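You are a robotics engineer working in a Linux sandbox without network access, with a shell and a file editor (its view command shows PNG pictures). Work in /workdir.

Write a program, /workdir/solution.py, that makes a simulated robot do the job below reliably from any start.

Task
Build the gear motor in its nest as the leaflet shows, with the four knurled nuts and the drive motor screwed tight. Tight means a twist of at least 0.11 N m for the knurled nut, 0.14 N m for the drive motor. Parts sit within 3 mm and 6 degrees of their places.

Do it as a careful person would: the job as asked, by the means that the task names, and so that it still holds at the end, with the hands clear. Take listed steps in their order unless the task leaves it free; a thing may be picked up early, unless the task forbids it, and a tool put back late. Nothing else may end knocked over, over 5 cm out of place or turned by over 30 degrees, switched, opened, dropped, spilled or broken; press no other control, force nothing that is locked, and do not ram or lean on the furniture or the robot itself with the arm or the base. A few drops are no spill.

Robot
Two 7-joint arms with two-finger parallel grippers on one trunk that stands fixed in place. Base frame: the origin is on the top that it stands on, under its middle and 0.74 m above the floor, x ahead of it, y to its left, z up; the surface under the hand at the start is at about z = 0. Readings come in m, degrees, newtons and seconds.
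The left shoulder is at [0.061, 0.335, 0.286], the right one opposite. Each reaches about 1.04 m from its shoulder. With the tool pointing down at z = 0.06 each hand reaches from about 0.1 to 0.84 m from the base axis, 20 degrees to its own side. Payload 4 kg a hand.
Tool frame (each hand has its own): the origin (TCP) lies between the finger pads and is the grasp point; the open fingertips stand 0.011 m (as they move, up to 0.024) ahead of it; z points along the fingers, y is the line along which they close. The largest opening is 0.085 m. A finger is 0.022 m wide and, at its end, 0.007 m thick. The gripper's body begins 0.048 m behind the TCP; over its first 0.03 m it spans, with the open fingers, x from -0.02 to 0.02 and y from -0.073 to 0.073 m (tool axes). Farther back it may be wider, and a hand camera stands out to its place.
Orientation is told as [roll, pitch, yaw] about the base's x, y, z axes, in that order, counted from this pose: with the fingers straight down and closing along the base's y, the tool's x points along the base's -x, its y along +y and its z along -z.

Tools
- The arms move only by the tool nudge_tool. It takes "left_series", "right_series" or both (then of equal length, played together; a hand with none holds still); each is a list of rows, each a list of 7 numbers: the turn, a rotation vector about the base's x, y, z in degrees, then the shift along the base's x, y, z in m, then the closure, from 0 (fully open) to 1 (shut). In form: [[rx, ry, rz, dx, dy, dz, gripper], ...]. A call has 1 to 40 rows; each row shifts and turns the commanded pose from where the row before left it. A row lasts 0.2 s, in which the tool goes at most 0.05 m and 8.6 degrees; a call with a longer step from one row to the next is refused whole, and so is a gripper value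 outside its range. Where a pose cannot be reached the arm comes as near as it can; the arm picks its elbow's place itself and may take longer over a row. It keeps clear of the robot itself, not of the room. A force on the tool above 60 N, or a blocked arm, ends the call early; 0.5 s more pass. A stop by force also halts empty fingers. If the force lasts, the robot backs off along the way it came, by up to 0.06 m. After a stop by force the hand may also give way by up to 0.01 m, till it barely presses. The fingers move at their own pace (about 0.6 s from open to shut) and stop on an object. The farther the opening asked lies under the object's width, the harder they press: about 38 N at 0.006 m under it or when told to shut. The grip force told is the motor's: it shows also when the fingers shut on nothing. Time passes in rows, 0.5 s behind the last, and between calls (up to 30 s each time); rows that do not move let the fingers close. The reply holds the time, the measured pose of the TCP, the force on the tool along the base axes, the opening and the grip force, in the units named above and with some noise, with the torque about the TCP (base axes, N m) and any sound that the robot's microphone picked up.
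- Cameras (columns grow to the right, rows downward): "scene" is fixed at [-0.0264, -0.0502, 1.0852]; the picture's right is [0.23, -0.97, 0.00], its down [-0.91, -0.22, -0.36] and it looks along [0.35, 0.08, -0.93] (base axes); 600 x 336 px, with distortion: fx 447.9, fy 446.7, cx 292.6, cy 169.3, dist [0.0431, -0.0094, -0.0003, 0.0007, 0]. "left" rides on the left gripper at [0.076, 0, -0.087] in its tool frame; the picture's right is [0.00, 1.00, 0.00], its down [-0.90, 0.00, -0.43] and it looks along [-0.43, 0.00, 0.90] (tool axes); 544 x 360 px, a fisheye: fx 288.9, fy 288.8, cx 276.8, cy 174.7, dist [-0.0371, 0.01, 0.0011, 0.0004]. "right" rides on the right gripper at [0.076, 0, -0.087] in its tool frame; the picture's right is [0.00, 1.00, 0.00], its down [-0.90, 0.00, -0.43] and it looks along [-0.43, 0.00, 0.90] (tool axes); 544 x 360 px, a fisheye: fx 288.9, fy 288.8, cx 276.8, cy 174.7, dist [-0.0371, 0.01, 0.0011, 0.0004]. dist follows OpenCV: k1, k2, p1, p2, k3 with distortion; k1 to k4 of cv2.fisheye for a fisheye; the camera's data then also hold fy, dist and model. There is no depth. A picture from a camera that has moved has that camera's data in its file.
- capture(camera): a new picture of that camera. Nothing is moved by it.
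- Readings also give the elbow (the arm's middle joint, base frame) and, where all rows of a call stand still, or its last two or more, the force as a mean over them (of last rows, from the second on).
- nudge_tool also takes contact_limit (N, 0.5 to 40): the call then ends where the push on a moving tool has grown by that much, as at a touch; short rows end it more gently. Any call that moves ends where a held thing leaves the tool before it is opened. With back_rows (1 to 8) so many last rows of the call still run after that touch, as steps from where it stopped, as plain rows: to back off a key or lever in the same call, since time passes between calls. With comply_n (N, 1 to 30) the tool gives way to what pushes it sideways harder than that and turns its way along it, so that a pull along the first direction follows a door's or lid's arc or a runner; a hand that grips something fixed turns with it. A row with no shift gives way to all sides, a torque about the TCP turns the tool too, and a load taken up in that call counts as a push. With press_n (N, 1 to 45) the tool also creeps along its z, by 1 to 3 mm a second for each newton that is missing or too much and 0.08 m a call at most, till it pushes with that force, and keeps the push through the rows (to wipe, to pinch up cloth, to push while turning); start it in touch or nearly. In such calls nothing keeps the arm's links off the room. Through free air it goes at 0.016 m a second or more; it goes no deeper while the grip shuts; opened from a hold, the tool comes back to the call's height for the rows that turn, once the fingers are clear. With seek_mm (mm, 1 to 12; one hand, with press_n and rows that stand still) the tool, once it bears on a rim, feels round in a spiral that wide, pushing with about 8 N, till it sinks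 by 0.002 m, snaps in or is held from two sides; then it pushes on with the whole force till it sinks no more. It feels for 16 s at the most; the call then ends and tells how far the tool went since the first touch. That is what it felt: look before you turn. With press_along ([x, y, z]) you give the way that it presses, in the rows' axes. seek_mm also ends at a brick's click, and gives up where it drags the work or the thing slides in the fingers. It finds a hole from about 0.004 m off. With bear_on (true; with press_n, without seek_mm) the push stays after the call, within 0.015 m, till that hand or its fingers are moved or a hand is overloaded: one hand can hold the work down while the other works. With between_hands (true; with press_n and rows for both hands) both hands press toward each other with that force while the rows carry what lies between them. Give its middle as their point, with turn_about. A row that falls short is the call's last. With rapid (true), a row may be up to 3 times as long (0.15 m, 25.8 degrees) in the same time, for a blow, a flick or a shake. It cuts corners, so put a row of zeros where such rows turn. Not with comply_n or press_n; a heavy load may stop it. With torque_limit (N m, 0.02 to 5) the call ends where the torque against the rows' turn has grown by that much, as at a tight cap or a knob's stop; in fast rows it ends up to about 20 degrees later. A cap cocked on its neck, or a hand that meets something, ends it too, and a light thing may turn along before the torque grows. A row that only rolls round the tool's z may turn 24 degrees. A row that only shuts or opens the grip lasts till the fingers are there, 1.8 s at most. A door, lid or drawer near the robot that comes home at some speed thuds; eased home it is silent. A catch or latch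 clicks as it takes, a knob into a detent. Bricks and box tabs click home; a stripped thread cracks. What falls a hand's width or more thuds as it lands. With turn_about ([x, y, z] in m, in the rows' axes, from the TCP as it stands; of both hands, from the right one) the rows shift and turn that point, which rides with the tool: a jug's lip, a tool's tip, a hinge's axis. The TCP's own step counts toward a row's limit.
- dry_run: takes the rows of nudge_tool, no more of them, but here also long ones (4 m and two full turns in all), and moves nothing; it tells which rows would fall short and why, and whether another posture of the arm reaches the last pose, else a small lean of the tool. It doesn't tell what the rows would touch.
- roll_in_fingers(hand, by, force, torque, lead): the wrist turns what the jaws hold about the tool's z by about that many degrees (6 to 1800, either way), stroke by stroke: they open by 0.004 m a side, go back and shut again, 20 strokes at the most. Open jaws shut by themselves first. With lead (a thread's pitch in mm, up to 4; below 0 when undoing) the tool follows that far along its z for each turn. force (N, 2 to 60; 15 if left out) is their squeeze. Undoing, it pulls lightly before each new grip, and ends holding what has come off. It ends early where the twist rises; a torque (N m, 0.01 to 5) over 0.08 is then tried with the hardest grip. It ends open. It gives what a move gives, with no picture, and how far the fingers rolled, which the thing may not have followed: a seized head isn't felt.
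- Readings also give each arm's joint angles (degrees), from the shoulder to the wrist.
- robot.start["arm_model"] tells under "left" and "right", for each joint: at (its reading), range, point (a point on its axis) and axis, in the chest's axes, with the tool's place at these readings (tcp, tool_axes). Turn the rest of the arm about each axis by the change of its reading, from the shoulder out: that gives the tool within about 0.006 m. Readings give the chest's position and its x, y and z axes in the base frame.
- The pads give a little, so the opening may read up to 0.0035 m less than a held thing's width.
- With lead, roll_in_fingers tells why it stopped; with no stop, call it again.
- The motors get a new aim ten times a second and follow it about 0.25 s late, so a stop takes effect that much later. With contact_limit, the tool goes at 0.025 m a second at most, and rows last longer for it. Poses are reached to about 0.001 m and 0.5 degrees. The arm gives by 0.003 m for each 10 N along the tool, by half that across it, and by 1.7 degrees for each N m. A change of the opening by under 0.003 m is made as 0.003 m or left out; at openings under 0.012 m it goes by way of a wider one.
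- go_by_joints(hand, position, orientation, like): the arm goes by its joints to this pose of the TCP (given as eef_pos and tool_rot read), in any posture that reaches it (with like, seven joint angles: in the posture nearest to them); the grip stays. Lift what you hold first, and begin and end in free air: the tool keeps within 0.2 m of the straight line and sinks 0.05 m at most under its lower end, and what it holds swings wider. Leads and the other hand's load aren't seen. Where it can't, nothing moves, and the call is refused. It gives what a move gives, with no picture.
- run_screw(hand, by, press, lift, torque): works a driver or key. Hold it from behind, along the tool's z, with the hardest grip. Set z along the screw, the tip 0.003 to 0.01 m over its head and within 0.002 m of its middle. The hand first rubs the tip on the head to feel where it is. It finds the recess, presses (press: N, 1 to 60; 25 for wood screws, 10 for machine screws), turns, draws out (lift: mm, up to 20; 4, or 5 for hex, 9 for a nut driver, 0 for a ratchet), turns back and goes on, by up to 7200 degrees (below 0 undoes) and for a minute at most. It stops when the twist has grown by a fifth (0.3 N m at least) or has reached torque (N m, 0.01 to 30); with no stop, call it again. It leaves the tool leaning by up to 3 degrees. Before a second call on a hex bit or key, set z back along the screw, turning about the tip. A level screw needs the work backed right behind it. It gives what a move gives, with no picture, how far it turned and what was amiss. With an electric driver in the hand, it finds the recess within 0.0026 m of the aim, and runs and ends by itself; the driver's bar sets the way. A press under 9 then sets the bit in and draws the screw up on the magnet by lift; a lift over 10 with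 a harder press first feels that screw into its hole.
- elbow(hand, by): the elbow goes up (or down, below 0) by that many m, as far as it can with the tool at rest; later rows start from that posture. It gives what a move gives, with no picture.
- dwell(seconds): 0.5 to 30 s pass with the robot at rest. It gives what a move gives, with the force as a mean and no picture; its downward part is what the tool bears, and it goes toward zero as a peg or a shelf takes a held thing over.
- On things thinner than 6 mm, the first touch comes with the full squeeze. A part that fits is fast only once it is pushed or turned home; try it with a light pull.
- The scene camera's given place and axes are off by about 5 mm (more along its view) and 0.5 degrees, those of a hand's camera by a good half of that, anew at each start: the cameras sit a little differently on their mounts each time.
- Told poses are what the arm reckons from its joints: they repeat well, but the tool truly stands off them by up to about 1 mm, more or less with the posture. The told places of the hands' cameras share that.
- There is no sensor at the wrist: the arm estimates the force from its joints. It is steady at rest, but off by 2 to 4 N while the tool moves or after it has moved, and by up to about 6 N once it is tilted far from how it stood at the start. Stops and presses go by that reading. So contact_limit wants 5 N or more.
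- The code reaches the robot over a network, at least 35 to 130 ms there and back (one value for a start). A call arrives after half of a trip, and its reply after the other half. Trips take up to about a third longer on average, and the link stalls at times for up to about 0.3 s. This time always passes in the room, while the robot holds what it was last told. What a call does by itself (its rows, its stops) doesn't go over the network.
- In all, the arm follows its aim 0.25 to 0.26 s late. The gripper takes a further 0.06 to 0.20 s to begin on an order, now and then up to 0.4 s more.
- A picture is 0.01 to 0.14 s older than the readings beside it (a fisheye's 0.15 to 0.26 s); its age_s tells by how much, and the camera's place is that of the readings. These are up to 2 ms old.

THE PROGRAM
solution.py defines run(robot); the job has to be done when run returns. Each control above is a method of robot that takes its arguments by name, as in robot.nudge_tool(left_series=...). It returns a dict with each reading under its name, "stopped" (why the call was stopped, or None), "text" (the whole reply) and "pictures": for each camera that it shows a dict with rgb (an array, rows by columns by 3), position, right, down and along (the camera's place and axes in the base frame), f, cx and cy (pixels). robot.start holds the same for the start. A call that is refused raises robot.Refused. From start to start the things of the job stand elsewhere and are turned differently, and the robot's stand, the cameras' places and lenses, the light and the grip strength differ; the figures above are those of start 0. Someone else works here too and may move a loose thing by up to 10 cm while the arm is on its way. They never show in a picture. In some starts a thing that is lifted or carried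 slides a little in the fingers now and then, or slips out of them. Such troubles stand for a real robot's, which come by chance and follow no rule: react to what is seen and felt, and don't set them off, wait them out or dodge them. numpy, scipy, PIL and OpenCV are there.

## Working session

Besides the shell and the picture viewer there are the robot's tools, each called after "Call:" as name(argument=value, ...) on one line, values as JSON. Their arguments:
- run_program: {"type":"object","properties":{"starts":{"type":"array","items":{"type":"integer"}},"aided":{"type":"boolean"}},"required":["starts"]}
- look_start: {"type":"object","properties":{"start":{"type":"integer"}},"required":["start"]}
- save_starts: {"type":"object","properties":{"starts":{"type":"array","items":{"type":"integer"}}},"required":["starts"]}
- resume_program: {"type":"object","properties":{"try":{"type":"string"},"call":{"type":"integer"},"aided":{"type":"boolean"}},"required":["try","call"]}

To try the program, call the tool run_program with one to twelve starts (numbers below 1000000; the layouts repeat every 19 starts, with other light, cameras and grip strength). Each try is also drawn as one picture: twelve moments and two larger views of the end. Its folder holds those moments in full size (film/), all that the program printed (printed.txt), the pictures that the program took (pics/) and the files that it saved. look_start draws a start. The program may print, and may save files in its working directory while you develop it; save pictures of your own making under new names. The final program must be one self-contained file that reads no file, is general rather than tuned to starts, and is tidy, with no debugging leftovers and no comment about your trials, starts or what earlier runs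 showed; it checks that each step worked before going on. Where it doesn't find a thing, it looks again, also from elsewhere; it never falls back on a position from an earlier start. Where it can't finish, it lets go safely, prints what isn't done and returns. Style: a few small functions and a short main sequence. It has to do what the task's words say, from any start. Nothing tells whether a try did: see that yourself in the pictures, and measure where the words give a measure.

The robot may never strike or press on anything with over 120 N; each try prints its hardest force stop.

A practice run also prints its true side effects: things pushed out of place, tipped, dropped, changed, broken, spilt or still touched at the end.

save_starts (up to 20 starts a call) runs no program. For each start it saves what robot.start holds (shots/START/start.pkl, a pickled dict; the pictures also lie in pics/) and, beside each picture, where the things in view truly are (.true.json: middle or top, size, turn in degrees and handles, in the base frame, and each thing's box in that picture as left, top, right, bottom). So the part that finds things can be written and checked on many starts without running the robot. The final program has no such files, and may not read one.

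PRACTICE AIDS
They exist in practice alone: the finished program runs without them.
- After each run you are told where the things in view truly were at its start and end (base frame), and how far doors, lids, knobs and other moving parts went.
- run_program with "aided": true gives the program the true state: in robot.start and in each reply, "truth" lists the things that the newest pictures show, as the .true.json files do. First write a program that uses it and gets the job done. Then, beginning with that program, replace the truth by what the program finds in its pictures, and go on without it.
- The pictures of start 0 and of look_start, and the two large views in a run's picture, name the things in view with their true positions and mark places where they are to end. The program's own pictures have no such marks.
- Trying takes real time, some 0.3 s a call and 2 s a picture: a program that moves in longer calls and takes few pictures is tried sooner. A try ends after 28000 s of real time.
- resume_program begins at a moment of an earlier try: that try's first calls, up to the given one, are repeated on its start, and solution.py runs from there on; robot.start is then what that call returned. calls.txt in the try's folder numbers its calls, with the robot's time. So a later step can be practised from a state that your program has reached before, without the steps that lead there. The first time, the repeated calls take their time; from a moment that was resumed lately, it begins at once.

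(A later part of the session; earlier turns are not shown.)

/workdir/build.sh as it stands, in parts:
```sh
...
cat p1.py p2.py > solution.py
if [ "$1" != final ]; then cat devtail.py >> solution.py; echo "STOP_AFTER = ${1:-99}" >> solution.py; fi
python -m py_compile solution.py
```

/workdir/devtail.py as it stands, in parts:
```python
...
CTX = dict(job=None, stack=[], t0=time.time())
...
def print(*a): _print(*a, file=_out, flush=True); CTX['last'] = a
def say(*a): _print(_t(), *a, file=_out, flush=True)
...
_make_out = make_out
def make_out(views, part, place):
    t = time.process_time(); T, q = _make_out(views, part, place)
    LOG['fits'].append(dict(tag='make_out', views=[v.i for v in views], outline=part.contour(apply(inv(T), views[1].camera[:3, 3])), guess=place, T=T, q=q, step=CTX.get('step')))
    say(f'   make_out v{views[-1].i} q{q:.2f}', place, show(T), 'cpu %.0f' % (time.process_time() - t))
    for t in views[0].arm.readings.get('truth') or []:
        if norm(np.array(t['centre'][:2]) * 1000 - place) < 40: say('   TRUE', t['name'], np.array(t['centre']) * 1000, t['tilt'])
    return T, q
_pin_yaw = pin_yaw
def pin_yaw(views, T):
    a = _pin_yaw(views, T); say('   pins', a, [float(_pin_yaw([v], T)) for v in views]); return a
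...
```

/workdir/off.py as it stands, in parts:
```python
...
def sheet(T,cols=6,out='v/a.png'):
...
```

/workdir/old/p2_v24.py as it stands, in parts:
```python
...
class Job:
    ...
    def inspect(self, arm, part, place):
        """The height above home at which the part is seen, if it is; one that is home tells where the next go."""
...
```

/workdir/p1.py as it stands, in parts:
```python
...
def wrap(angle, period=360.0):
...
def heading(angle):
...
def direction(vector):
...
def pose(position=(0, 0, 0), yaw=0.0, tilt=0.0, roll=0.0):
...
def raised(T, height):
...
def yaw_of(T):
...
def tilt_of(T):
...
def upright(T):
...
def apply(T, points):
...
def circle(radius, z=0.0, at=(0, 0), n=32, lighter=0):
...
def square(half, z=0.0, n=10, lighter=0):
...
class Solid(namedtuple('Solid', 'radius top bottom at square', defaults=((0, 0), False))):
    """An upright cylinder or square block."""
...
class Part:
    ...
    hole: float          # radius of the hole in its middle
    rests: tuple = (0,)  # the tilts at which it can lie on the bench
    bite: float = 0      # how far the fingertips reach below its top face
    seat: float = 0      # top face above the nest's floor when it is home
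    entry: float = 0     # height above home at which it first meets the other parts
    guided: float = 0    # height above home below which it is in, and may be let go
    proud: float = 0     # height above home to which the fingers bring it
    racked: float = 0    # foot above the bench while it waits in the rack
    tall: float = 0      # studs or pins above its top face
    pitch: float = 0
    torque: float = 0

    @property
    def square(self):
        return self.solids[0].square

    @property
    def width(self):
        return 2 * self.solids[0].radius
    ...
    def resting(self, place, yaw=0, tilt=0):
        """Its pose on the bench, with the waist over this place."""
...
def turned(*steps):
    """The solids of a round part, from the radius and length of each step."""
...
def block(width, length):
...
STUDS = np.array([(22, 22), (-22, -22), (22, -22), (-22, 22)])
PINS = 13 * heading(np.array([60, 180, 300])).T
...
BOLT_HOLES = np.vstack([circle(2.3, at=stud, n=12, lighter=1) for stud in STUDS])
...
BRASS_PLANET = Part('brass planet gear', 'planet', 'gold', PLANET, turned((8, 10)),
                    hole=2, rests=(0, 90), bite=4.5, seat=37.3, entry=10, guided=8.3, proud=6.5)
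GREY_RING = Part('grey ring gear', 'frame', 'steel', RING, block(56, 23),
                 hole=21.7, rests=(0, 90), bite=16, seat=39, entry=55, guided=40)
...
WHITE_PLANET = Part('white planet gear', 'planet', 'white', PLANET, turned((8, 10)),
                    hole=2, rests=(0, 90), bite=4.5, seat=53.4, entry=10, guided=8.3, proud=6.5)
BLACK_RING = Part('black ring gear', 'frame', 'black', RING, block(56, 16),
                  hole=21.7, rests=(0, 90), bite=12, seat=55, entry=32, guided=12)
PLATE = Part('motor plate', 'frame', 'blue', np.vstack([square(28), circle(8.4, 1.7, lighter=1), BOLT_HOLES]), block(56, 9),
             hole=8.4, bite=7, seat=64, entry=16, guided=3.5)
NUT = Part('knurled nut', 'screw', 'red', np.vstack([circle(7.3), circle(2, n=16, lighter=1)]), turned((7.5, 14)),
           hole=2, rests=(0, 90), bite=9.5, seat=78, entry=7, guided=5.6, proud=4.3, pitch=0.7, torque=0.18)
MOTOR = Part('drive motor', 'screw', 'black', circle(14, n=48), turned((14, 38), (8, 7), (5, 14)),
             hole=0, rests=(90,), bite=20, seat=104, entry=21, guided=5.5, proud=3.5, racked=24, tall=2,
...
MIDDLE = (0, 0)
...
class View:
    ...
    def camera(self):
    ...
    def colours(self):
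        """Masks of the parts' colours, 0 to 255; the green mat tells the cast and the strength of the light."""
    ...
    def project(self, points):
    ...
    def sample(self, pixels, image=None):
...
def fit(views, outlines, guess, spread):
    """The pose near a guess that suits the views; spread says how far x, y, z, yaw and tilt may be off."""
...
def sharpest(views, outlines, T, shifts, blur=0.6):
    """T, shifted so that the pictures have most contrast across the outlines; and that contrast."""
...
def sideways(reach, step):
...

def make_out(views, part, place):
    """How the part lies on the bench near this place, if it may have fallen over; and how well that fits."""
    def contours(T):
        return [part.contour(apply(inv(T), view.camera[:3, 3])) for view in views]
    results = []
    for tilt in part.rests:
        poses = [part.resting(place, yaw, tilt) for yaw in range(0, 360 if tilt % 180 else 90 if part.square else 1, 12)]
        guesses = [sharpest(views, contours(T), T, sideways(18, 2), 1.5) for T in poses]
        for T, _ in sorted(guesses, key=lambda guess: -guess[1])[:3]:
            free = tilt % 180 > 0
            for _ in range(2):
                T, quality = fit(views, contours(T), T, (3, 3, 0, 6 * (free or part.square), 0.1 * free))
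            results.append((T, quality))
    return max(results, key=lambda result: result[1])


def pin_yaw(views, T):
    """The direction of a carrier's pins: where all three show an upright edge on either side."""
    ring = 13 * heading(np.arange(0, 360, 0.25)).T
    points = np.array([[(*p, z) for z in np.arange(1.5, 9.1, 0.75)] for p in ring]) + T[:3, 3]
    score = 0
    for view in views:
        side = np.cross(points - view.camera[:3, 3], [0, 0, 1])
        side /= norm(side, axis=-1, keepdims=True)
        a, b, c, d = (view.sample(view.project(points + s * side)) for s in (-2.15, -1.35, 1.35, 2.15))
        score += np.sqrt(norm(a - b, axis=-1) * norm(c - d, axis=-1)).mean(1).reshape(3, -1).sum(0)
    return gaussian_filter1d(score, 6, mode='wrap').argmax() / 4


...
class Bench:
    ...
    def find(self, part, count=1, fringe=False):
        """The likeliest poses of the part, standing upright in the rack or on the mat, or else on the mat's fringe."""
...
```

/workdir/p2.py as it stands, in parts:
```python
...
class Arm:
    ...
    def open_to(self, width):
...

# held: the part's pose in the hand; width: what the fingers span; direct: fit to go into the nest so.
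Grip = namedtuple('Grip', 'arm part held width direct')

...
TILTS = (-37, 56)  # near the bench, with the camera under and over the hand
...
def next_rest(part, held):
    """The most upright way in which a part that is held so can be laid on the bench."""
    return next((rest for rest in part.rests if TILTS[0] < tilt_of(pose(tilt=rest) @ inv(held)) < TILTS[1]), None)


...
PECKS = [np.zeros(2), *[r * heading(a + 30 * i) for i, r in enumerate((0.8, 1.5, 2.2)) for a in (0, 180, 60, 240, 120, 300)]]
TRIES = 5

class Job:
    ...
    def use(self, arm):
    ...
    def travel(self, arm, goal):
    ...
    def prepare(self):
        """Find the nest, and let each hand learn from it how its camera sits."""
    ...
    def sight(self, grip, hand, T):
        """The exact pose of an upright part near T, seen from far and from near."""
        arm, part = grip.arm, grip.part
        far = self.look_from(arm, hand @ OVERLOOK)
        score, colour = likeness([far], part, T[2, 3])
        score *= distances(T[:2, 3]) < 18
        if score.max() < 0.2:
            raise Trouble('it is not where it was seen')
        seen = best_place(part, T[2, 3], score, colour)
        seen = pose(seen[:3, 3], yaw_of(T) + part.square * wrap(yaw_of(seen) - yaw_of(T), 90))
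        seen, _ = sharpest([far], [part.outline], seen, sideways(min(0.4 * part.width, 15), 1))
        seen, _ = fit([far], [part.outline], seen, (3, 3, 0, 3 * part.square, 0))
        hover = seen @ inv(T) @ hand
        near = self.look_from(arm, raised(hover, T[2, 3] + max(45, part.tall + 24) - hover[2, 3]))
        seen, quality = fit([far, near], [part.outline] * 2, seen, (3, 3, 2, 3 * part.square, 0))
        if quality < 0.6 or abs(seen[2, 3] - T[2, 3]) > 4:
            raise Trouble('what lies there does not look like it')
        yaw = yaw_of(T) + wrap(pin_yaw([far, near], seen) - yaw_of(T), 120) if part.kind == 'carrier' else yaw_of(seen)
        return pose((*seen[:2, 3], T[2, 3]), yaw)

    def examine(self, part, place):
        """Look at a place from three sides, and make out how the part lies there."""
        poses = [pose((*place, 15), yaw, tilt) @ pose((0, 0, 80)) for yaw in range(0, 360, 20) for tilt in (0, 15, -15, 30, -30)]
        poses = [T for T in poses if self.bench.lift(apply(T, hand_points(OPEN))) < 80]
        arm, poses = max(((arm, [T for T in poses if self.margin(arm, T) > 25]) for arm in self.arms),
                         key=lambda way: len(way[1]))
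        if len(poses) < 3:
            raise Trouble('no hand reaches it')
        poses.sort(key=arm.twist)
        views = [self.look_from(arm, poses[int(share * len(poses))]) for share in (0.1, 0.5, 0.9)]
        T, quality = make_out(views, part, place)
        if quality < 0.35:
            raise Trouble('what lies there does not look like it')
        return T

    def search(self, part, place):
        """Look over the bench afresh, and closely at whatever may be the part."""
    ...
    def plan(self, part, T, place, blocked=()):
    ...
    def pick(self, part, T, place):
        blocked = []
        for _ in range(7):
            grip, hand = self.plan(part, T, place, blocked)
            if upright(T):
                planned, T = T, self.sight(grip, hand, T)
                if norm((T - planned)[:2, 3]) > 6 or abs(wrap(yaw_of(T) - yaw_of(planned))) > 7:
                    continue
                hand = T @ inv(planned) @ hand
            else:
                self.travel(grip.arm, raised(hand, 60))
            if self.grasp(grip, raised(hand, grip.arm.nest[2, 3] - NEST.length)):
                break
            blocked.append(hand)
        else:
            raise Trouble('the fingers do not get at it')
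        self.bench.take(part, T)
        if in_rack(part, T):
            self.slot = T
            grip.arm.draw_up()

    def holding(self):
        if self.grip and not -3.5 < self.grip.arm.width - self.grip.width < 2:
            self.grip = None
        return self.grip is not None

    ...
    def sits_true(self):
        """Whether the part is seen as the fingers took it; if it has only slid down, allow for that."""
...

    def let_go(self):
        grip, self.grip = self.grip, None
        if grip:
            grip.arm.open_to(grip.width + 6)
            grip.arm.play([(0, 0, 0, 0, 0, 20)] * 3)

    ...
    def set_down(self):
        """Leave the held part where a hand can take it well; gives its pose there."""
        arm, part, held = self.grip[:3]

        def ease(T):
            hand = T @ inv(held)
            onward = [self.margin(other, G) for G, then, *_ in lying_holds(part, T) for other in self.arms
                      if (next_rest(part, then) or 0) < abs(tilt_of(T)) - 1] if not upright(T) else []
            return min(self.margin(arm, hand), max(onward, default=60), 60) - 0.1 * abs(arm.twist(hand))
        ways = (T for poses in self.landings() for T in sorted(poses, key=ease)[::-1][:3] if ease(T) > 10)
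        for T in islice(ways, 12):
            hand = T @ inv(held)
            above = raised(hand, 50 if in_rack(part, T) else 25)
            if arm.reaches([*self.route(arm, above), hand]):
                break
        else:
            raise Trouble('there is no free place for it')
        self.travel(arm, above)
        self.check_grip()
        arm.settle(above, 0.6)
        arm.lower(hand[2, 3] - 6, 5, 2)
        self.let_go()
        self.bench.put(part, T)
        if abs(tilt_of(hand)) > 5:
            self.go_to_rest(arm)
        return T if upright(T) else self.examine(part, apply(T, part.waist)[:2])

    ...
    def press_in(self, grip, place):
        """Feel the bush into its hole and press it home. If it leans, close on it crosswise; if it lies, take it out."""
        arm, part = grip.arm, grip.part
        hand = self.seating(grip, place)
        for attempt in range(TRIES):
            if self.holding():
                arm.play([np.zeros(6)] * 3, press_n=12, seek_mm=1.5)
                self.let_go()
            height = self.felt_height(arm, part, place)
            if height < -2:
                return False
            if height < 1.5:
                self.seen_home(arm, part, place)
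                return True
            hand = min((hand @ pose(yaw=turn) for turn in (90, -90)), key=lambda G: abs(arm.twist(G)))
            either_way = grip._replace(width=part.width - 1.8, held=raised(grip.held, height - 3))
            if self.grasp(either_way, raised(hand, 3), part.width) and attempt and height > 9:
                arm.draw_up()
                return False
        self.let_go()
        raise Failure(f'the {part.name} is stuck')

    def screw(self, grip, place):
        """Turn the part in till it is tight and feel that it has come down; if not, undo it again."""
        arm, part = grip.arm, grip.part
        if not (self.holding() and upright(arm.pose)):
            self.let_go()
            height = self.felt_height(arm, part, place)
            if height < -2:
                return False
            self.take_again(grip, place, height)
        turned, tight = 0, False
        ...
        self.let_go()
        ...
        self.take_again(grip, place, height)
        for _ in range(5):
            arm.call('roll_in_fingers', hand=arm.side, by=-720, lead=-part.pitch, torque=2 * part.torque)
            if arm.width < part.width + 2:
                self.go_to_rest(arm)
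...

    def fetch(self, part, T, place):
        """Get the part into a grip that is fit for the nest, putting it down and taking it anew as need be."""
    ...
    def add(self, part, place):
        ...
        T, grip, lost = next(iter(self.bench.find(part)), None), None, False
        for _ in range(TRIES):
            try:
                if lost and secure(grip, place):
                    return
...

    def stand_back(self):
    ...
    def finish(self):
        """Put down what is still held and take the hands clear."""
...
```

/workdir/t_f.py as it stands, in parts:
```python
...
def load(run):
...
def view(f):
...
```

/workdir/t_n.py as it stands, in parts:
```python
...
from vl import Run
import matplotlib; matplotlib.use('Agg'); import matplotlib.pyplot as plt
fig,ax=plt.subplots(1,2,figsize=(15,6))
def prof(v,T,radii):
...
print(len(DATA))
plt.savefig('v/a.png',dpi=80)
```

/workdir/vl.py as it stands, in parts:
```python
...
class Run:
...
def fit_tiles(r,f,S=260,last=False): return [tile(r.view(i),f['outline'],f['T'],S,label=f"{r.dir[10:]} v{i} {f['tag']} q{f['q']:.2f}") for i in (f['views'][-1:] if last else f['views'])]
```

View /workdir/v/a.png

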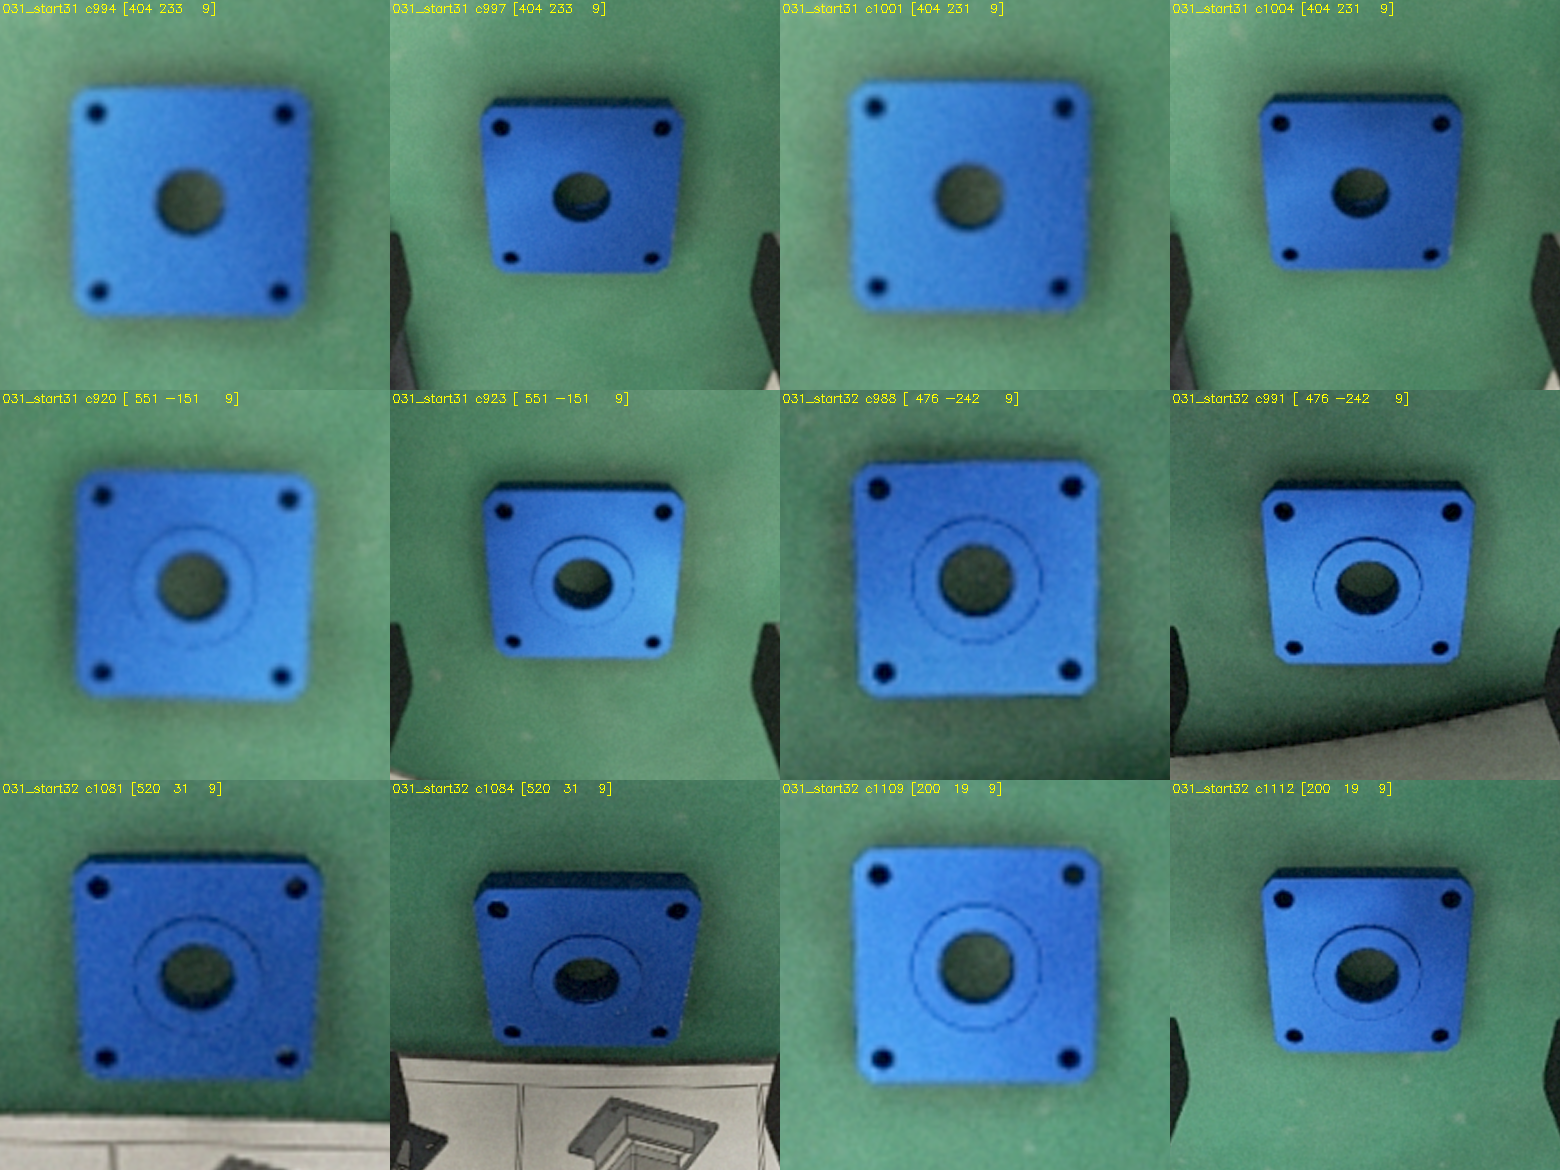

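```bash
cd /workdir && python - <<'E'
s=open('t_n.py').read()
s=s.replace("import matplotlib; matplotlib.use('Agg'); import matplotlib.pyplot as plt\nfig,ax=plt.subplots(1,2,figsize=(15,6))","""class Ax:
    def __init__(s): s.im=np.full((400,600,3),255,np.uint8)
    def plot(s,x,y,c,lw=1):
        cv2.polylines(s.im,[np.c_[(x-x[0])/(x[-1]-x[0])*599,399-y*390].astype(np.int32)],False,(0,160,0) if c=='g' else (0,0,255),1,cv2.LINE_AA)
        for t in np.arange(np.ceil(x[0]),x[-1]): cv2.putText(s.im,'|%d'%t,(int((t-x[0])/(x[-1]-x[0])*599),395),0,0.4,(0,0,0))
ax=[Ax(),Ax()]""").replace("plt.savefig('v/a.png',dpi=80)","cv2.imwrite('v/a.png',np.hstack([a.im for a in ax]))")
open('t_n.py','w').write(s)
E
python t_n.py
```

```text
031_start31 997 [402.71 230.51   6.41] 0.9166666666666666
031_start31 1004 [402.66 230.38   6.31] 0.9208333333333333
031_start32 1542 [202.26  36.69  11.88] 0.84375
031_start32 1605 [481.15  -1.93  12.62] 0.8541666666666666
031_start32 1664 [480.96  -2.53  11.97] 0.8229166666666666
031_start32 1735 [480.69  -1.22  12.03] 0.8541666666666666
69
```

View /workdir/v/a.png

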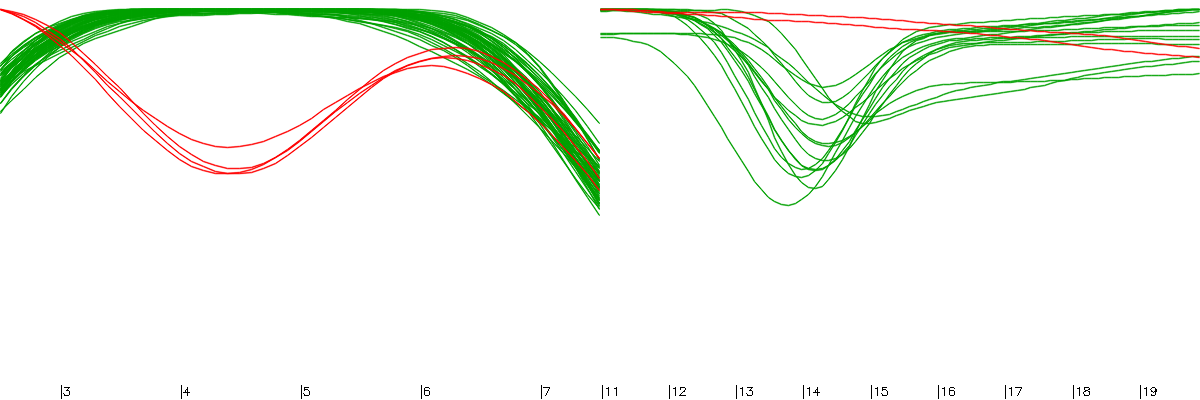

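```bash
cd /workdir && python truth.py 2>/dev/null | cut -c1-260; grep -A8 "== motor plate" runs/030_*/log.txt | grep "fit sight" | awk '{print $NF}' | tr '\n' ' '; python - <<'E'
from t_f import *
for R,part,cs in (('031_start31',PLATE,(923,997,1004)),('031_start32',PLATE,(991,1084,1112))):
  L=load(R); K=list(L)
  for c in cs:
    far,near=view(L[K[K.index(c)-1]]),view(L[c]); T=pose((*near.hand[:2,3],part.length),yaw_of(near.hand))
    T,_=sharpest([near],[part.outline],T,sideways(8,0.5))
    T,q=fit([far,near],[part.outline]*2,T,(3,3,2,3*part.square,0)); 
    H,q2=fit([far,near],[circle(8.4,0,lighter=1)]*2,T,(3,3,2,0,0))
    S,q3=fit([far,near],[np.vstack([square(28),BOLT_HOLES])]*2,T,(3,3,2,3,0))
    print(R,c,T[:3,3],q,H[:3,3],q2,S[:3,3],q3)
E
```

```text
output flange 19 [ 0.111 -0.248  0.036] [0.443 0.429 0.036] {(0.056, 0.056, 0.071)} {0} {(0.0, 0.071)} {'centre', 'box', 'name', 'foot_top_z', 'yaw', 'tilt', 'size'}
bronze bush 19 [ 0.131 -0.252  0.009] [0.518 0.509 0.009] {(0.022, 0.021, 0.018)} {0} {(0.0, 0.018)} {'centre', 'box', 'name', 'foot_top_z', 'yaw', 'tilt', 'size'}
output carrier 19 [ 0.073 -0.327  0.026] [0.768 0.249 0.035] {(0.038, 0.038, 0.053)} {0, 141} {(-0.007, 0.058), (0.008, 0.061), (0.0, 0.053)} {'centre', 'box', 'name', 'foot_top_z', 'yaw', 'tilt', 'size'}
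black carrier 19 [ 0.3   -0.215  0.049] [0.665 0.05  0.049] {(0.038, 0.038, 0.024)} {0} {(0.037, 0.061)} {'centre', 'box', 'name', 'foot_top_z', 'yaw', 'tilt', 'size'}
brass planet gear 57 [ 0.012 -0.141  0.005] [0.567 0.473 0.005] {(0.016, 0.015, 0.01)} {0} {(0.0, 0.01)} {'centre', 'box', 'name', 'foot_top_z', 'yaw', 'tilt', 'size'}
white planet gear 57 [ 0.056 -0.465  0.005] [0.885 0.324 0.005] {(0.016, 0.015, 0.01)} {0} {(0.0, 0.01)} {'centre', 'box', 'name', 'foot_top_z', 'yaw', 'tilt', 'size'}
grey ring gear 19 [ 0.087 -0.137  0.012] [0.492 0.446 0.012] {(0.056, 0.056, 0.023)} {0} {(0.0, 0.023)} {'centre', 'box', 'name', 'foot_top_z', 'yaw', 'tilt', 'size'}
black ring gear 19 [ 0.084 -0.436  0.008] [0.51  0.239 0.008] {(0.056, 0.056, 0.016)} {0} {(0.0, 0.016)} {'centre', 'box', 'name', 'foot_top_z', 'yaw', 'tilt', 'size'}
motor plate 19 [ 0.028 -0.318  0.006] [0.671 0.119 0.006] {(0.056, 0.056, 0.011)} {0} {(0.0, 0.011)} {'centre', 'box', 'name', 'foot_top_z', 'yaw', 'tilt', 'size'}
knurled nut 57 [ 0.068 -0.469  0.007] [0.867 0.227 0.007] {(0.015, 0.014, 0.014)} {0} {(0.0, 0.014)} {'centre', 'box', 'name', 'foot_top_z', 'yaw', 'tilt', 'size'}
z9.0 z9.2 z9.0 z8.8 z9.0 z9.0 z9.3 z9.0 z9.6 z9.0 z9.5 z9.0 z9.4 z9.0 z9.0 z8.9 z9.0 z9.8 z9.0 z9.6 z9.0 z8.7 z9.0 z7.9 031_start31 923 [ 550.77 -149.67    5.14] 0.9916666666666667 [ 550.97 -149.95    7.63] 1.0 [ 550.7  -149.57    4.86] 1.0
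031_start31 997 [402.71 230.51   6.41] 0.9166666666666666 [402.75 230.49   6.62] 1.0 [402.71 230.42   6.4 ] 1.0
031_start31 1004 [402.66 230.38   6.31] 0.9208333333333333 [402.69 230.32   6.33] 1.0 [402.66 230.28   6.31] 1.0
031_start32 991 [ 477.3  -242.65   11.34] 0.8625 [ 477.71 -242.7    14.34] 0.859375 [ 477.28 -242.65   11.28] 0.9147727272727273
031_start32 1084 [519.28  30.96  10.55] 0.9666666666666667 [518.94  30.96  12.76] 0.9375 [519.34  30.96  10.44] 0.9772727272727273
031_start32 1112 [200.66  21.19  11.49] 0.8833333333333333 [200.81  21.59  14.45] 0.859375 [200.66  21.18  11.45] 0.9147727272727273
```

```bash
cd /workdir && python - <<'E'
from t_f import *
R='031_start32'; part=NUT
L=load(R); K=list(L)
for c in (1158,1256,1295,1386,1542,1605,1664,1735):
    far,near=view(L[K[K.index(c)-1]]),view(L[c]); T=pose((*near.hand[:2,3],part.length),yaw_of(near.hand))
    T,_=sharpest([near],[part.outline],T,sideways(8,0.5))
    T,q=fit([far,near],[part.outline]*2,T,(3,3,2,3*part.square,0)); 
    H,q2=fit([far,near],[circle(2.2,0,lighter=1)]*2,T,(3,3,5,0,0))
    S,q3=fit([far,near],[circle(7.3)]*2,T,(3,3,5,0,0))
    print(R,c,T[:3,3],q,H[:3,3],q2,S[:3,3],q3)
T=[]
for c in (1432,1429,1529,1532,1535,1550,1270,1306):
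    v=view(L[c]); print(c, v.hand[:3,3], tilt_of(v.hand))
    m=v.colours['red']; n,lab,st,cen=cv2.connectedComponentsWithStats(m); k=1+st[1:,4].argmax(); x,y=cen[k]; h=max(st[k,2:4])*0.9+6; S=390; kk=S/2/h
    im=cv2.warpAffine(v.raw[:,:,::-1],np.array([[kk,0,S/2-kk*x],[0,kk,S/2-kk*y]]),(S,S),flags=cv2.INTER_CUBIC); im=(255*(im/255.)**0.6).astype(np.uint8); cv2.putText(im,str(c),(2,14),0,0.5,(0,255,255)); T.append(im)
sheet(T,4)
E
```

```text
031_start32 1158 [ 369.19 -470.61   16.53] 1.0 [ 369.26 -470.36   16.08] 0.890625 [ 369.18 -470.68   16.68] 1.0
031_start32 1256 [ 359.81 -400.67   17.32] 0.9583333333333334 [ 359.54 -400.7    16.85] 0.640625 [ 360.04 -400.49   18.  ] 1.0
031_start32 1295 [ 309.11 -157.73   17.15] 1.0 [ 308.96 -157.95   16.58] 0.890625 [ 309.21 -157.53   17.69] 1.0
031_start32 1386 [200.84  18.85  14.73] 0.9583333333333334 [200.69  19.41  13.18] 0.640625 [200.85  18.71  15.01] 0.9375
031_start32 1542 [202.26  36.69  11.88] 0.84375 [202.34  36.97  13.97] 1.0 [202.2   36.55  11.92] 0.953125
031_start32 1605 [481.15  -1.93  12.62] 0.8541666666666666 [481.15  -1.89  15.04] 1.0 [481.16  -2.07  12.68] 1.0
031_start32 1664 [480.96  -2.53  11.97] 0.8229166666666666 [480.94  -2.41  14.1 ] 1.0 [480.99  -2.68  12.  ] 1.0
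031_start32 1735 [480.69  -1.22  12.03] 0.8541666666666666 [480.71  -0.97  14.04] 1.0 [480.71  -1.36  12.03] 1.0
1432 [ 483.65 -300.48   58.47] 0.09577529945868216
1429 [ 444.56 -300.56  167.95] 0.03936455241811064
1529 [200.36  19.46  95.35] -0.03749183329670895
1532 [211.14   1.63  91.56] -14.957740110990608
1535 [201.87  19.42  94.28] 0.09059995175968828
1550 [319.71  22.51 143.13] 0.05734733792998825
1270 [362.55  22.93 142.71] 0.21623328344860843
1306 [318.22 -20.98 142.39] 0.07779127201460981
```

View /workdir/v/a.png

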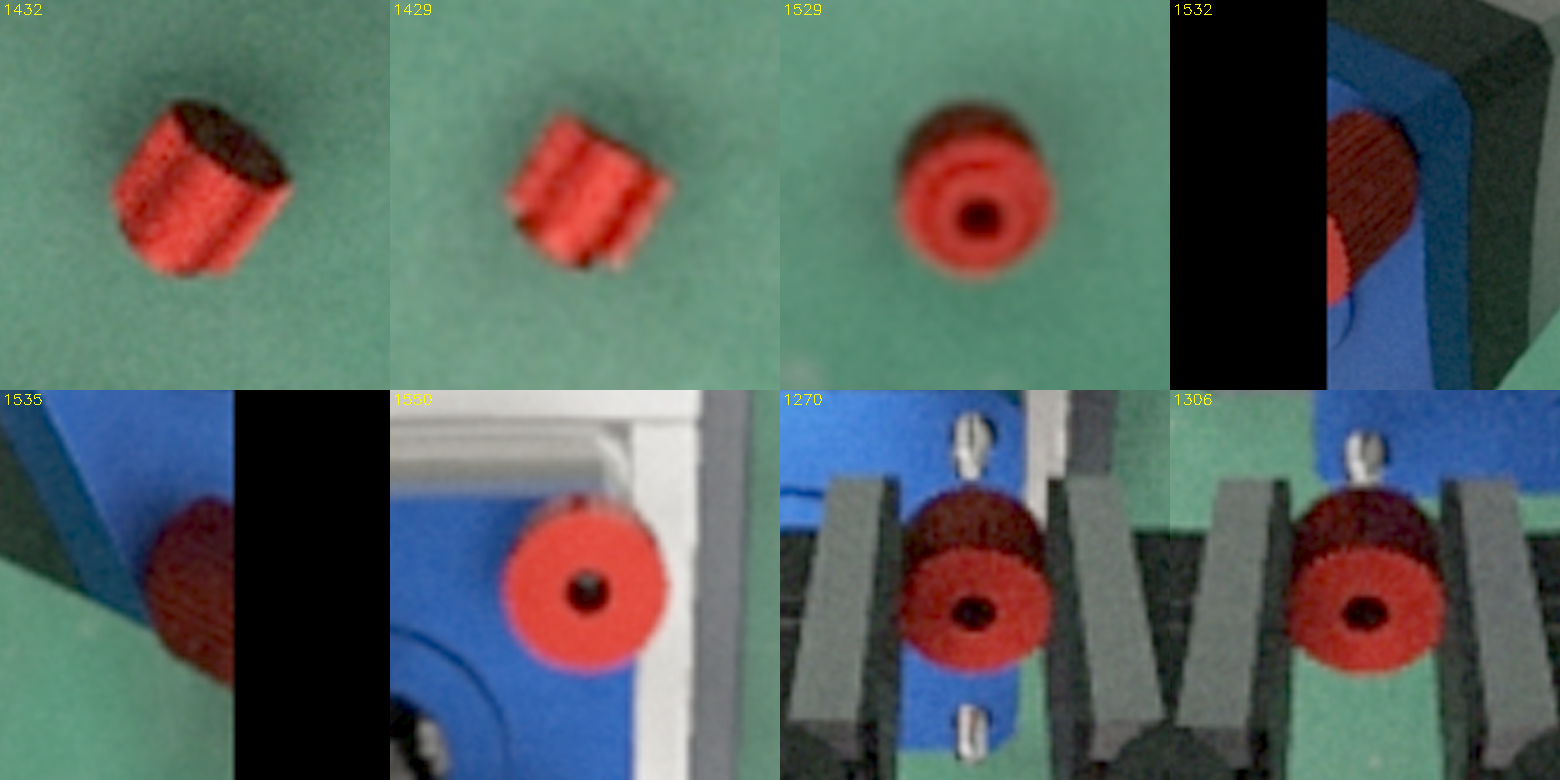

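```bash
cd /workdir && python - <<'E'
s=open('p1.py').read()
s=s.replace("""    tall: float = 0      # studs or pins above its top face
""","""    tall: float = 0      # studs or pins above its top face
    sided: bool = False  # only a low step tells its top from its underside
""")
s=s.replace("""PLATE = Part('motor plate', 'frame', 'blue', np.vstack([square(28), circle(8.4, 1.7, lighter=1), BOLT_HOLES]), block(56, 9),
             hole=8.4, bite=7, seat=64, entry=16, guided=3.5)
NUT = Part('knurled nut', 'screw', 'red', np.vstack([circle(7.3), circle(2, n=16, lighter=1)]), turned((7.5, 14)),
           hole=2, rests=(0, 90), bite=9.5, seat=78, entry=7, guided=5.6, proud=4.3, pitch=0.7, torque=0.18)
""","""PLATE = Part('motor plate', 'frame', 'blue', np.vstack([square(28), circle(8.4, 1.7, lighter=1), BOLT_HOLES]),
             block(56, 9) + [Solid(14, 2, 0)], hole=8.4, rests=(0, 90), bite=7, seat=64, entry=16, guided=3.5, sided=True)
NUT = Part('knurled nut', 'screw', 'red', np.vstack([circle(7.3), circle(2, n=16, lighter=1)]), turned((7.5, 12), (5, 2)),
           hole=2, rests=(0, 90), bite=9.5, seat=78, entry=7, guided=5.6, proud=4.3, sided=True, pitch=0.7, torque=0.18)
""")
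s=s.replace('''def make_out(views, part, place):
    """How the part lies on the bench near this place, if it may have fallen over; and how well that fits."""
''','''def make_out(views, part, place, axis):
    """How the part lies on the bench near this place, if not against this axis; and how well that fits."""
''')
s=s.replace("""        guesses = [sharpest(views, contours(T), T, sideways(18, 2), 1.5) for T in poses]
""","""        guesses = [sharpest(views, contours(T), T, sideways(18, 2), 1.5) for T in poses if T[:3, 2] @ axis > -0.5]
""")
s=s.replace('''def pin_yaw(views, T):''','''def upside_down(view, part, T):
    """Whether the face at T is the part's underside; the step's wall shows as a dark arc on one face only."""
    step = part.solids[1]
    arc = heading(direction(view.camera[:2, 3] - T[:2, 3]) + np.arange(-30, 31, 5)).T
    points = np.array([[(*(r * a), 0) for a in arc] for r in step.radius + np.linspace(-2.5, 2.5, 21)]) + T[:3, 3]
    light = view.sample(view.project(points)).max(2).mean(1)
    darkest = (2 * light[6:-6] / (light[:-12] + light[12:])).min()
    return (darkest < 0.93) != (step.top > 0)


def pin_yaw(views, T):''')
open('p1.py','w').write(s)
E
cat > t_n.py <<'E'
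from t_f import *
from vl import Run
import inspect,p1
src=inspect.getsource(p1.upside_down).replace('upside_down','dark').replace('return (darkest < 0.93) != (step.top > 0)','return darkest'); exec(src)
D={'knurled nut':[], 'motor plate':[]}
for d in sorted(glob.glob('runs/030_*')+glob.glob('runs/02[2-9]_*')):
    try: r=Run(d[5:])
    except Exception as e: continue
    for f in r.fits:
        if f['tag']=='sight' and len(f['views'])==2 and f['q']>0.6 and f['step'] in D:
            part=PLATE if f['step']=='motor plate' else NUT
            try: D[f['step']].append((round(float(dark(r.view(f['views'][1]),part,f['T'])),2),round(float(dark(r.view(f['views'][0]),part,f['T'])),2),d[5:],f['views'][1]))
            except Exception as e: pass
for k,L in D.items(): L.sort(); print(k,len(L),L[:6],L[-6:])
for R,part,cs in (('031_start31',PLATE,(997,1004)),('031_start32',NUT,(1542,1605,1664,1735))):
  L=load(R); K=list(L)
  for c in cs:
    far,near=view(L[K[K.index(c)-1]]),view(L[c]); T=pose((*near.hand[:2,3],part.length),yaw_of(near.hand))
    T,_=sharpest([near],[part.outline],T,sideways(8,0.5))
    T,q=fit([far,near],[part.outline]*2,T,(3,3,2,3*part.square,0)); print(R,c,dark(near,part,T),dark(far,part,T))
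E
python t_n.py | grep -v mismatch
```

```text
knurled nut 99 [(0.75, 1.14, '023_start4', 121), (1.0, 1.07, '030_start29', 178), (1.01, 1.06, '023_start9', 134), (1.01, 1.06, '023_start9', 134), (1.01, 1.06, '030_start20', 145), (1.02, 1.06, '023_start9', 140)] [(1.07, 1.11, '030_start30', 210), (1.08, 1.08, '030_start27', 156), (1.08, 1.1, '023_start0', 111), (1.09, 1.1, '030_start24', 179), (1.11, 1.08, '030_start22', 143), (1.11, 1.12, '030_start23', 130)]
motor plate 43 [(0.54, 0.81, '025_start5', 116), (0.56, 0.88, '024_start16', 107), (0.57, 0.9, '023_start9', 127), (0.58, 0.89, '025_start5', 118), (0.58, 0.9, '030_start20', 132), (0.59, 0.84, '030_start24', 159)] [(0.81, 0.94, '030_start21', 185), (0.82, 0.93, '023_start6', 106), (0.82, 0.96, '023_start0', 98), (0.84, 0.92, '025_start6', 115), (0.85, 0.97, '030_start30', 180), (0.86, 0.92, '030_start29', 158)]
031_start31 997 1.001835 0.9983612
031_start31 1004 0.9996451 0.9945859
031_start32 1542 0.7241825 1.0088712
031_start32 1605 0.64631444 1.0113224
031_start32 1664 0.64456606 1.0078175
031_start32 1735 0.64586174 1.0276529
```

```bash
cd /workdir && python - <<'E'
from vl import *
r=Run('023_start4')
f=[f for f in r.fits if f['tag']=='sight' and f['views'][-1]==121 and len(f['views'])==2][0]
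sheet(fit_tiles(r,f,300),2)
E
grep -n "v12[01]" -B6 -A6 runs/023_start4/log.txt | cut -c1-170 | head -40
```

```text
280- 1731    roll 21.0 the twist at the wrist rose to the torque asked for [ 22.54 -21.5   93.14] y55.2 t-0.7 real 4839
281- 1758    lower touch left 4.73 [ 2.  -1.  -1.2] [-0.1 -0.6]
282- 1759    touch -0.27
283-in place: knurled nut
284- 1759 == knurled nut real 4887
285- 1759   plan [ 132. -286.   14.] y-0.0 right tw-0 t-35 RESTAGE room 4.0 m27
286: 1764    fit sight v120 q1.00 d [ 0.09 -0.04  0.  ] y-0.0 z14.0
287: 1768    fit sight v121 q0.99 d [1.11 0.11 1.1 ] y-0.0 z15.1
288: 1768    fit sight v121 q0.60 d [0.25 0.14 0.37] y-0.0 z22.4
289- 1774    lower pick left -0.70 [1.3 0.5 0.2] [ 0.3 -0.1]
290- 1777   picked w15.2 f 22.1 [  0.59   0.   -16.58] y0.0 t35.0
291- 1786    lower set_down left 3.46 [1.2 0.4 0.5] [0.5 0.7]
292- 1788   set down [200. -40.  14.] y-120.0
293- 1794   plan [200. -40.  14.] y-120.0 right tw-4 t0 direct room 10.0 m86
294- 1803    fit sight v122 q1.00 d [-0.14  0.05  0.  ] y-0.0 z14.0Traceback (most recent call last):
  File "<stdin>", line 4, in <module>
  File "/workdir/vl.py", line 24, in fit_tiles
    def fit_tiles(r,f,S=260,last=False): return [tile(r.view(i),f['outline'],f['T'],S,label=f"{r.dir[10:]} v{i} {f['tag']} q{f['q']:.2f}") for i in (f['views'][-1:] if last else f['views'])]
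                                                 ~~~~^^^^^^^^^^^^^^^^^^^^^^^^^^^^^^^^^^^^^^^^^^^^^^^^^^^^^^^^^^^^^^^^^^^^^^^^^^^^^^^^^^^^^
  File "/workdir/vl.py", line 15, in tile
    uv=v.project(moved(outline,T)[:,:3]); m=uv.mean(0); s=max(np.ptp(uv,axis=0))*0.5+16
                 ~~~~~^^^^^^^^^^^
  File "/workdir/p1.py", line 91, in moved
    return np.c_[apply(T, outline[:, :3]), outline[:, 3:6] @ T[:3, :3].T, outline[:, 6:9] @ T[:3, :3].T, outline[:, 9]]
                                                                          ~~~~~~~~~~~~~~~~^~~~~~~~~~~~~
ValueError: matmul: Input operand 1 has a mismatch in its core dimension 0, with gufunc signature (n?,k),(k,m?)->(n?,m?) (size 3 is different from 1)
```

View /workdir/v/a.png

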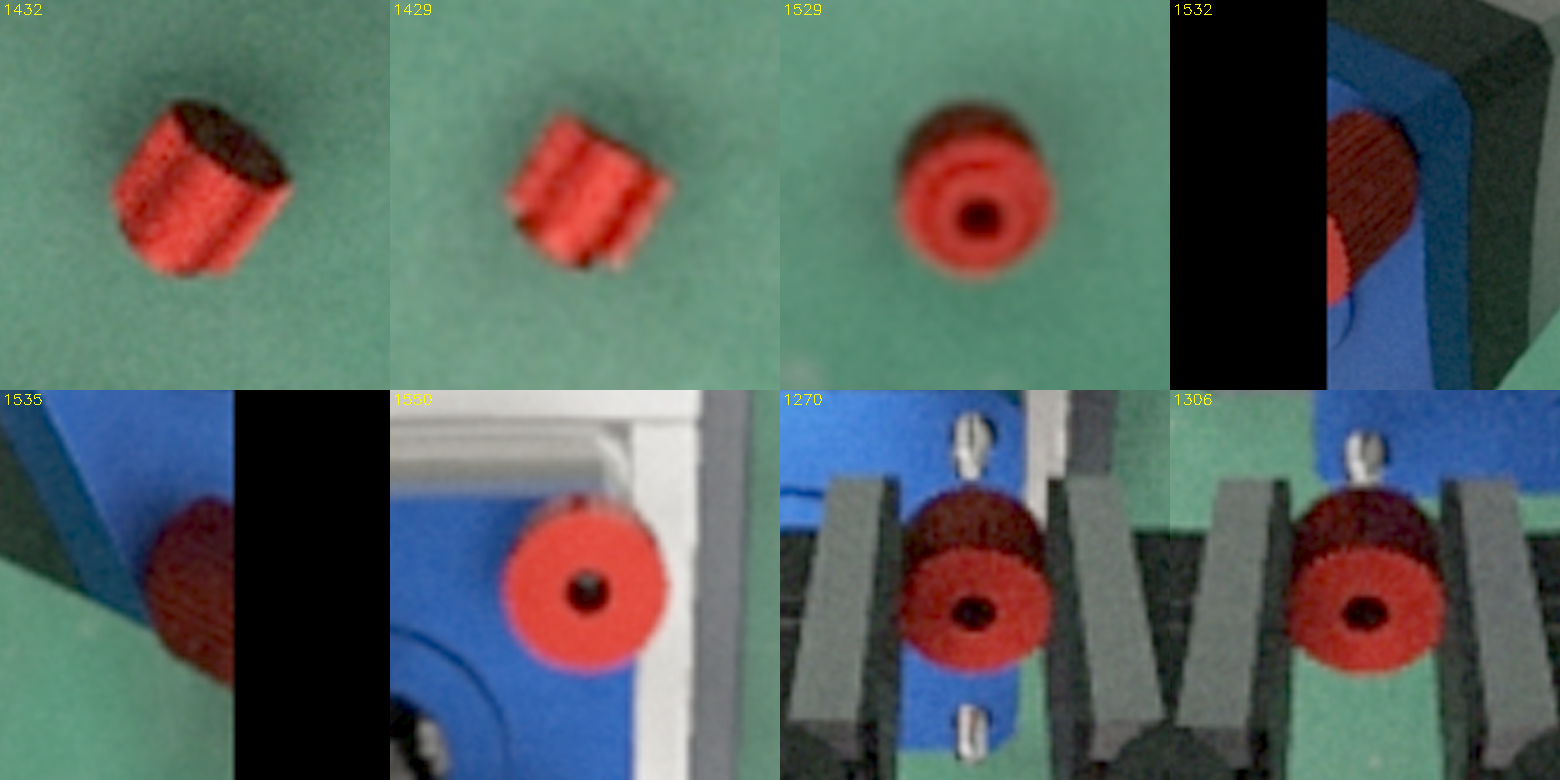

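```bash
cd /workdir && python - <<'E'
s=open('p1.py').read()
s=s.replace('''def make_out(views, part, place, axis):
    """How the part lies on the bench near this place, if not against this axis; and how well that fits."""
''','''def make_out(views, part, place, way):
    """How the part lies on the bench near this place, with its top not against this way; and how well that fits."""
''').replace("if T[:3, 2] @ axis > -0.5]","if T[:2, 2] @ way > -0.5]")
open('p1.py','w').write(s)
s=open('p2.py').read()
def rep(a,b):
    global s
    assert s.count(a)==1,(a,s.count(a)); s=s.replace(a,b)
rep("""# held: the part's pose in the hand; width: what the fingers span; direct: fit to go into the nest so.
Grip = namedtuple('Grip', 'arm part held width direct')""","""# held: the part's pose in the hand; width: what the fingers span, give or take slack; direct: fit to go into the nest so.
Grip = namedtuple('Grip', 'arm part held width direct slack', defaults=(0,))""")
rep("for rest in part.rests if TILTS[0]","for rest in (*part.rests, 180) if TILTS[0]")
rep("TRIES = 5","TRIES = 8")
rep('''"""The exact pose of an upright part near T, seen from far and from near."""''','''"""The exact pose of a standing part near T, seen from far and from near."""''')
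rep("""        yaw = yaw_of(T) + wrap(pin_yaw(""","""        if part.sided and grip.direct and upside_down(near, part, seen):
            return part.resting(seen[:2, 3], yaw_of(seen), 180)
        yaw = yaw_of(T) + wrap(pin_yaw(""")
rep("def examine(self, part, place):","def examine(self, part, place, way=(0, 0)):")
rep("make_out(views, part, place)","make_out(views, part, place, way)")
rep("if norm((T - planned)[:2, 3]) > 6 or abs(wrap(yaw_of(T) - yaw_of(planned))) > 7:","if not upright(T) or norm((T - planned)[:2, 3]) > 6 or abs(wrap(yaw_of(T) - yaw_of(planned))) > 7:")
rep("self.examine(part, apply(T, part.waist)[:2])","self.examine(part, apply(T, part.waist)[:2], part.sided * T[:2, 2])")
rep("not -3.5 < self.grip.arm.width - self.grip.width < 2:","not -3.5 - self.grip.slack < self.grip.arm.width - self.grip.width < 2 + self.grip.slack:")
rep("grip._replace(width=part.width - 1.8, held=raised(grip.held, height - 3))","grip._replace(held=raised(grip.held, height - 3), slack=2)")
rep("""    def let_go(self):
        grip, self.grip = self.grip, None
        if grip:
            grip.arm.open_to(grip.width + 6)""","""    def let_go(self, spare=6):
        grip, self.grip = self.grip, None
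        if grip:
            grip.arm.open_to(grip.width + spare)""")
rep("""seek_mm=1.5)
                self.let_go()""","""seek_mm=1.5)
                self.let_go(14)""")
rep("""        for _ in range(5):
            if self.holding():
                T = self.set_down()""","""        for _ in range(TRIES):
            if self.holding():
                T = self.set_down()""")
open('p2.py','w').write(s)
s=open('devtail.py').read()
rep("def make_out(views, part, place):","def make_out(views, part, place, way):")
rep("_make_out(views, part, place)","_make_out(views, part, place, way)")
rep("_pin_yaw = pin_yaw\n","""_upside_down = upside_down
def upside_down(*a):
    r = _upside_down(*a)
    if r: say('   UPSIDE DOWN')
    return r
_pin_yaw = pin_yaw
""")
open('devtail.py','w').write(s)
E
cat > fliptail.py <<'E'


# ======== fault injection: turn parts over by telling the job that they lie upside down
def _truth_of(job, part, tag):
    for arm in job.arms: pass
    r = job.arms[0].robot.capture(camera='scene')
    say('   TRUTH', tag, [(np.round(np.array(t['centre']) * 1000).tolist(), t['tilt']) for t in r.get('truth') or [] if t['name'] == part.name])
def _run(robot):
    job = Job(robot); job.prepare()
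    rng = np.random.default_rng()
    parts = [PLATE, NUT, [GREY_RING, BLACK_RING, WHITE_PLANET, BRASS_PLANET][rng.integers(4)]]
    for part in parts:
        CTX['step'] = part.name; say('==', part.name, 'real %.0f' % (time.time() - CTX['t0'])); CTX['stack'].append('test')
        place = STUDS[0] if part is NUT else PINS[0] if part.kind == 'planet' else MIDDLE
        T = job.bench.find(part)[0]; lie = True
        for _ in range(4):
            try:
                if lie:
                    T = job.search(part, place) if T is None else job.sight(*job.plan(part, T, place), T)
                    T = part.resting(T[:2, 3], yaw_of(T), 180); lie = False
                job.fetch(part, T, place)
                say('   FETCHED'); job.travel(job.grip.arm, raised(job.grip.arm.pose, 80)); say('   sits', job.sits_true())
                job.set_down(); job.stand_back(); _truth_of(job, part, 'end')
                break
            except Trouble as e:
                say('   RETRY', e); job.stand_back(); T = None
    job.finish()
E
cat p1.py p2.py devtail.py fliptail.py > solution.py; echo "STOP_AFTER = 99" >> solution.py; python -m py_compile solution.py; cat t_plan.py | head -40
```

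```text
from off import *
exec(open('p2.py').read())
class R: start={}
for i in eval(sys.argv[1]):
    V=survey(i); J=Job(R); J.map(V); N=J.rough_nest(); J.nest=N; J.map(V); B=J.bench
    for a in J.arms: a.nest=N
    tr=truth(i); out=[]; t0=time.time(); tn=[t for t in tr if t['name']=='nest'][0]
    for part,place in LEAFLET:
        T=next(iter(B.find(part)),None)
        if T is None: out.append(part.name+' NONE'); continue
        near=min(tr,key=lambda t:norm(T[:2,3]-t['centre'][:2]))
        if near['name']!=part.name and norm(T[:2,3]-near['centre'][:2])<15: out.append(f'{part.name} WRONG {near["name"]}')
        G=list(islice(((g,h) for g,h in J.grips(part,T,[]) if not g.direct or J.seating(g,place) is not None),1))
        if not G: out.append(f'{part.name} {T[:2,3]} NO GRIP'); B.take(part,T); continue
        g,h=G[0]; r=B.room(part,T)(apply(h,hand_points(g.width+8))); m=min(J.margin(g.arm,x) for x in (h,h@OVERLOOK)); J.busy=g.arm
        if r<6 or m<25 or not g.direct: out.append(f'{part.name[:12]}{T[:2,3].astype(int)} {g.arm.side[0]} tw{g.arm.twist(h):.0f} t{tilt_of(h):.0f}{"" if g.direct else "*"} r{r:.0f} m{m:.0f}')
        B.take(part,T)
    print(i,'yaw %.0f (%.0f)'%(yaw_of(N),wrap(tn['yaw'])),'%.0fs'%(time.time()-t0),' | '.join(out),flush=True)
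```

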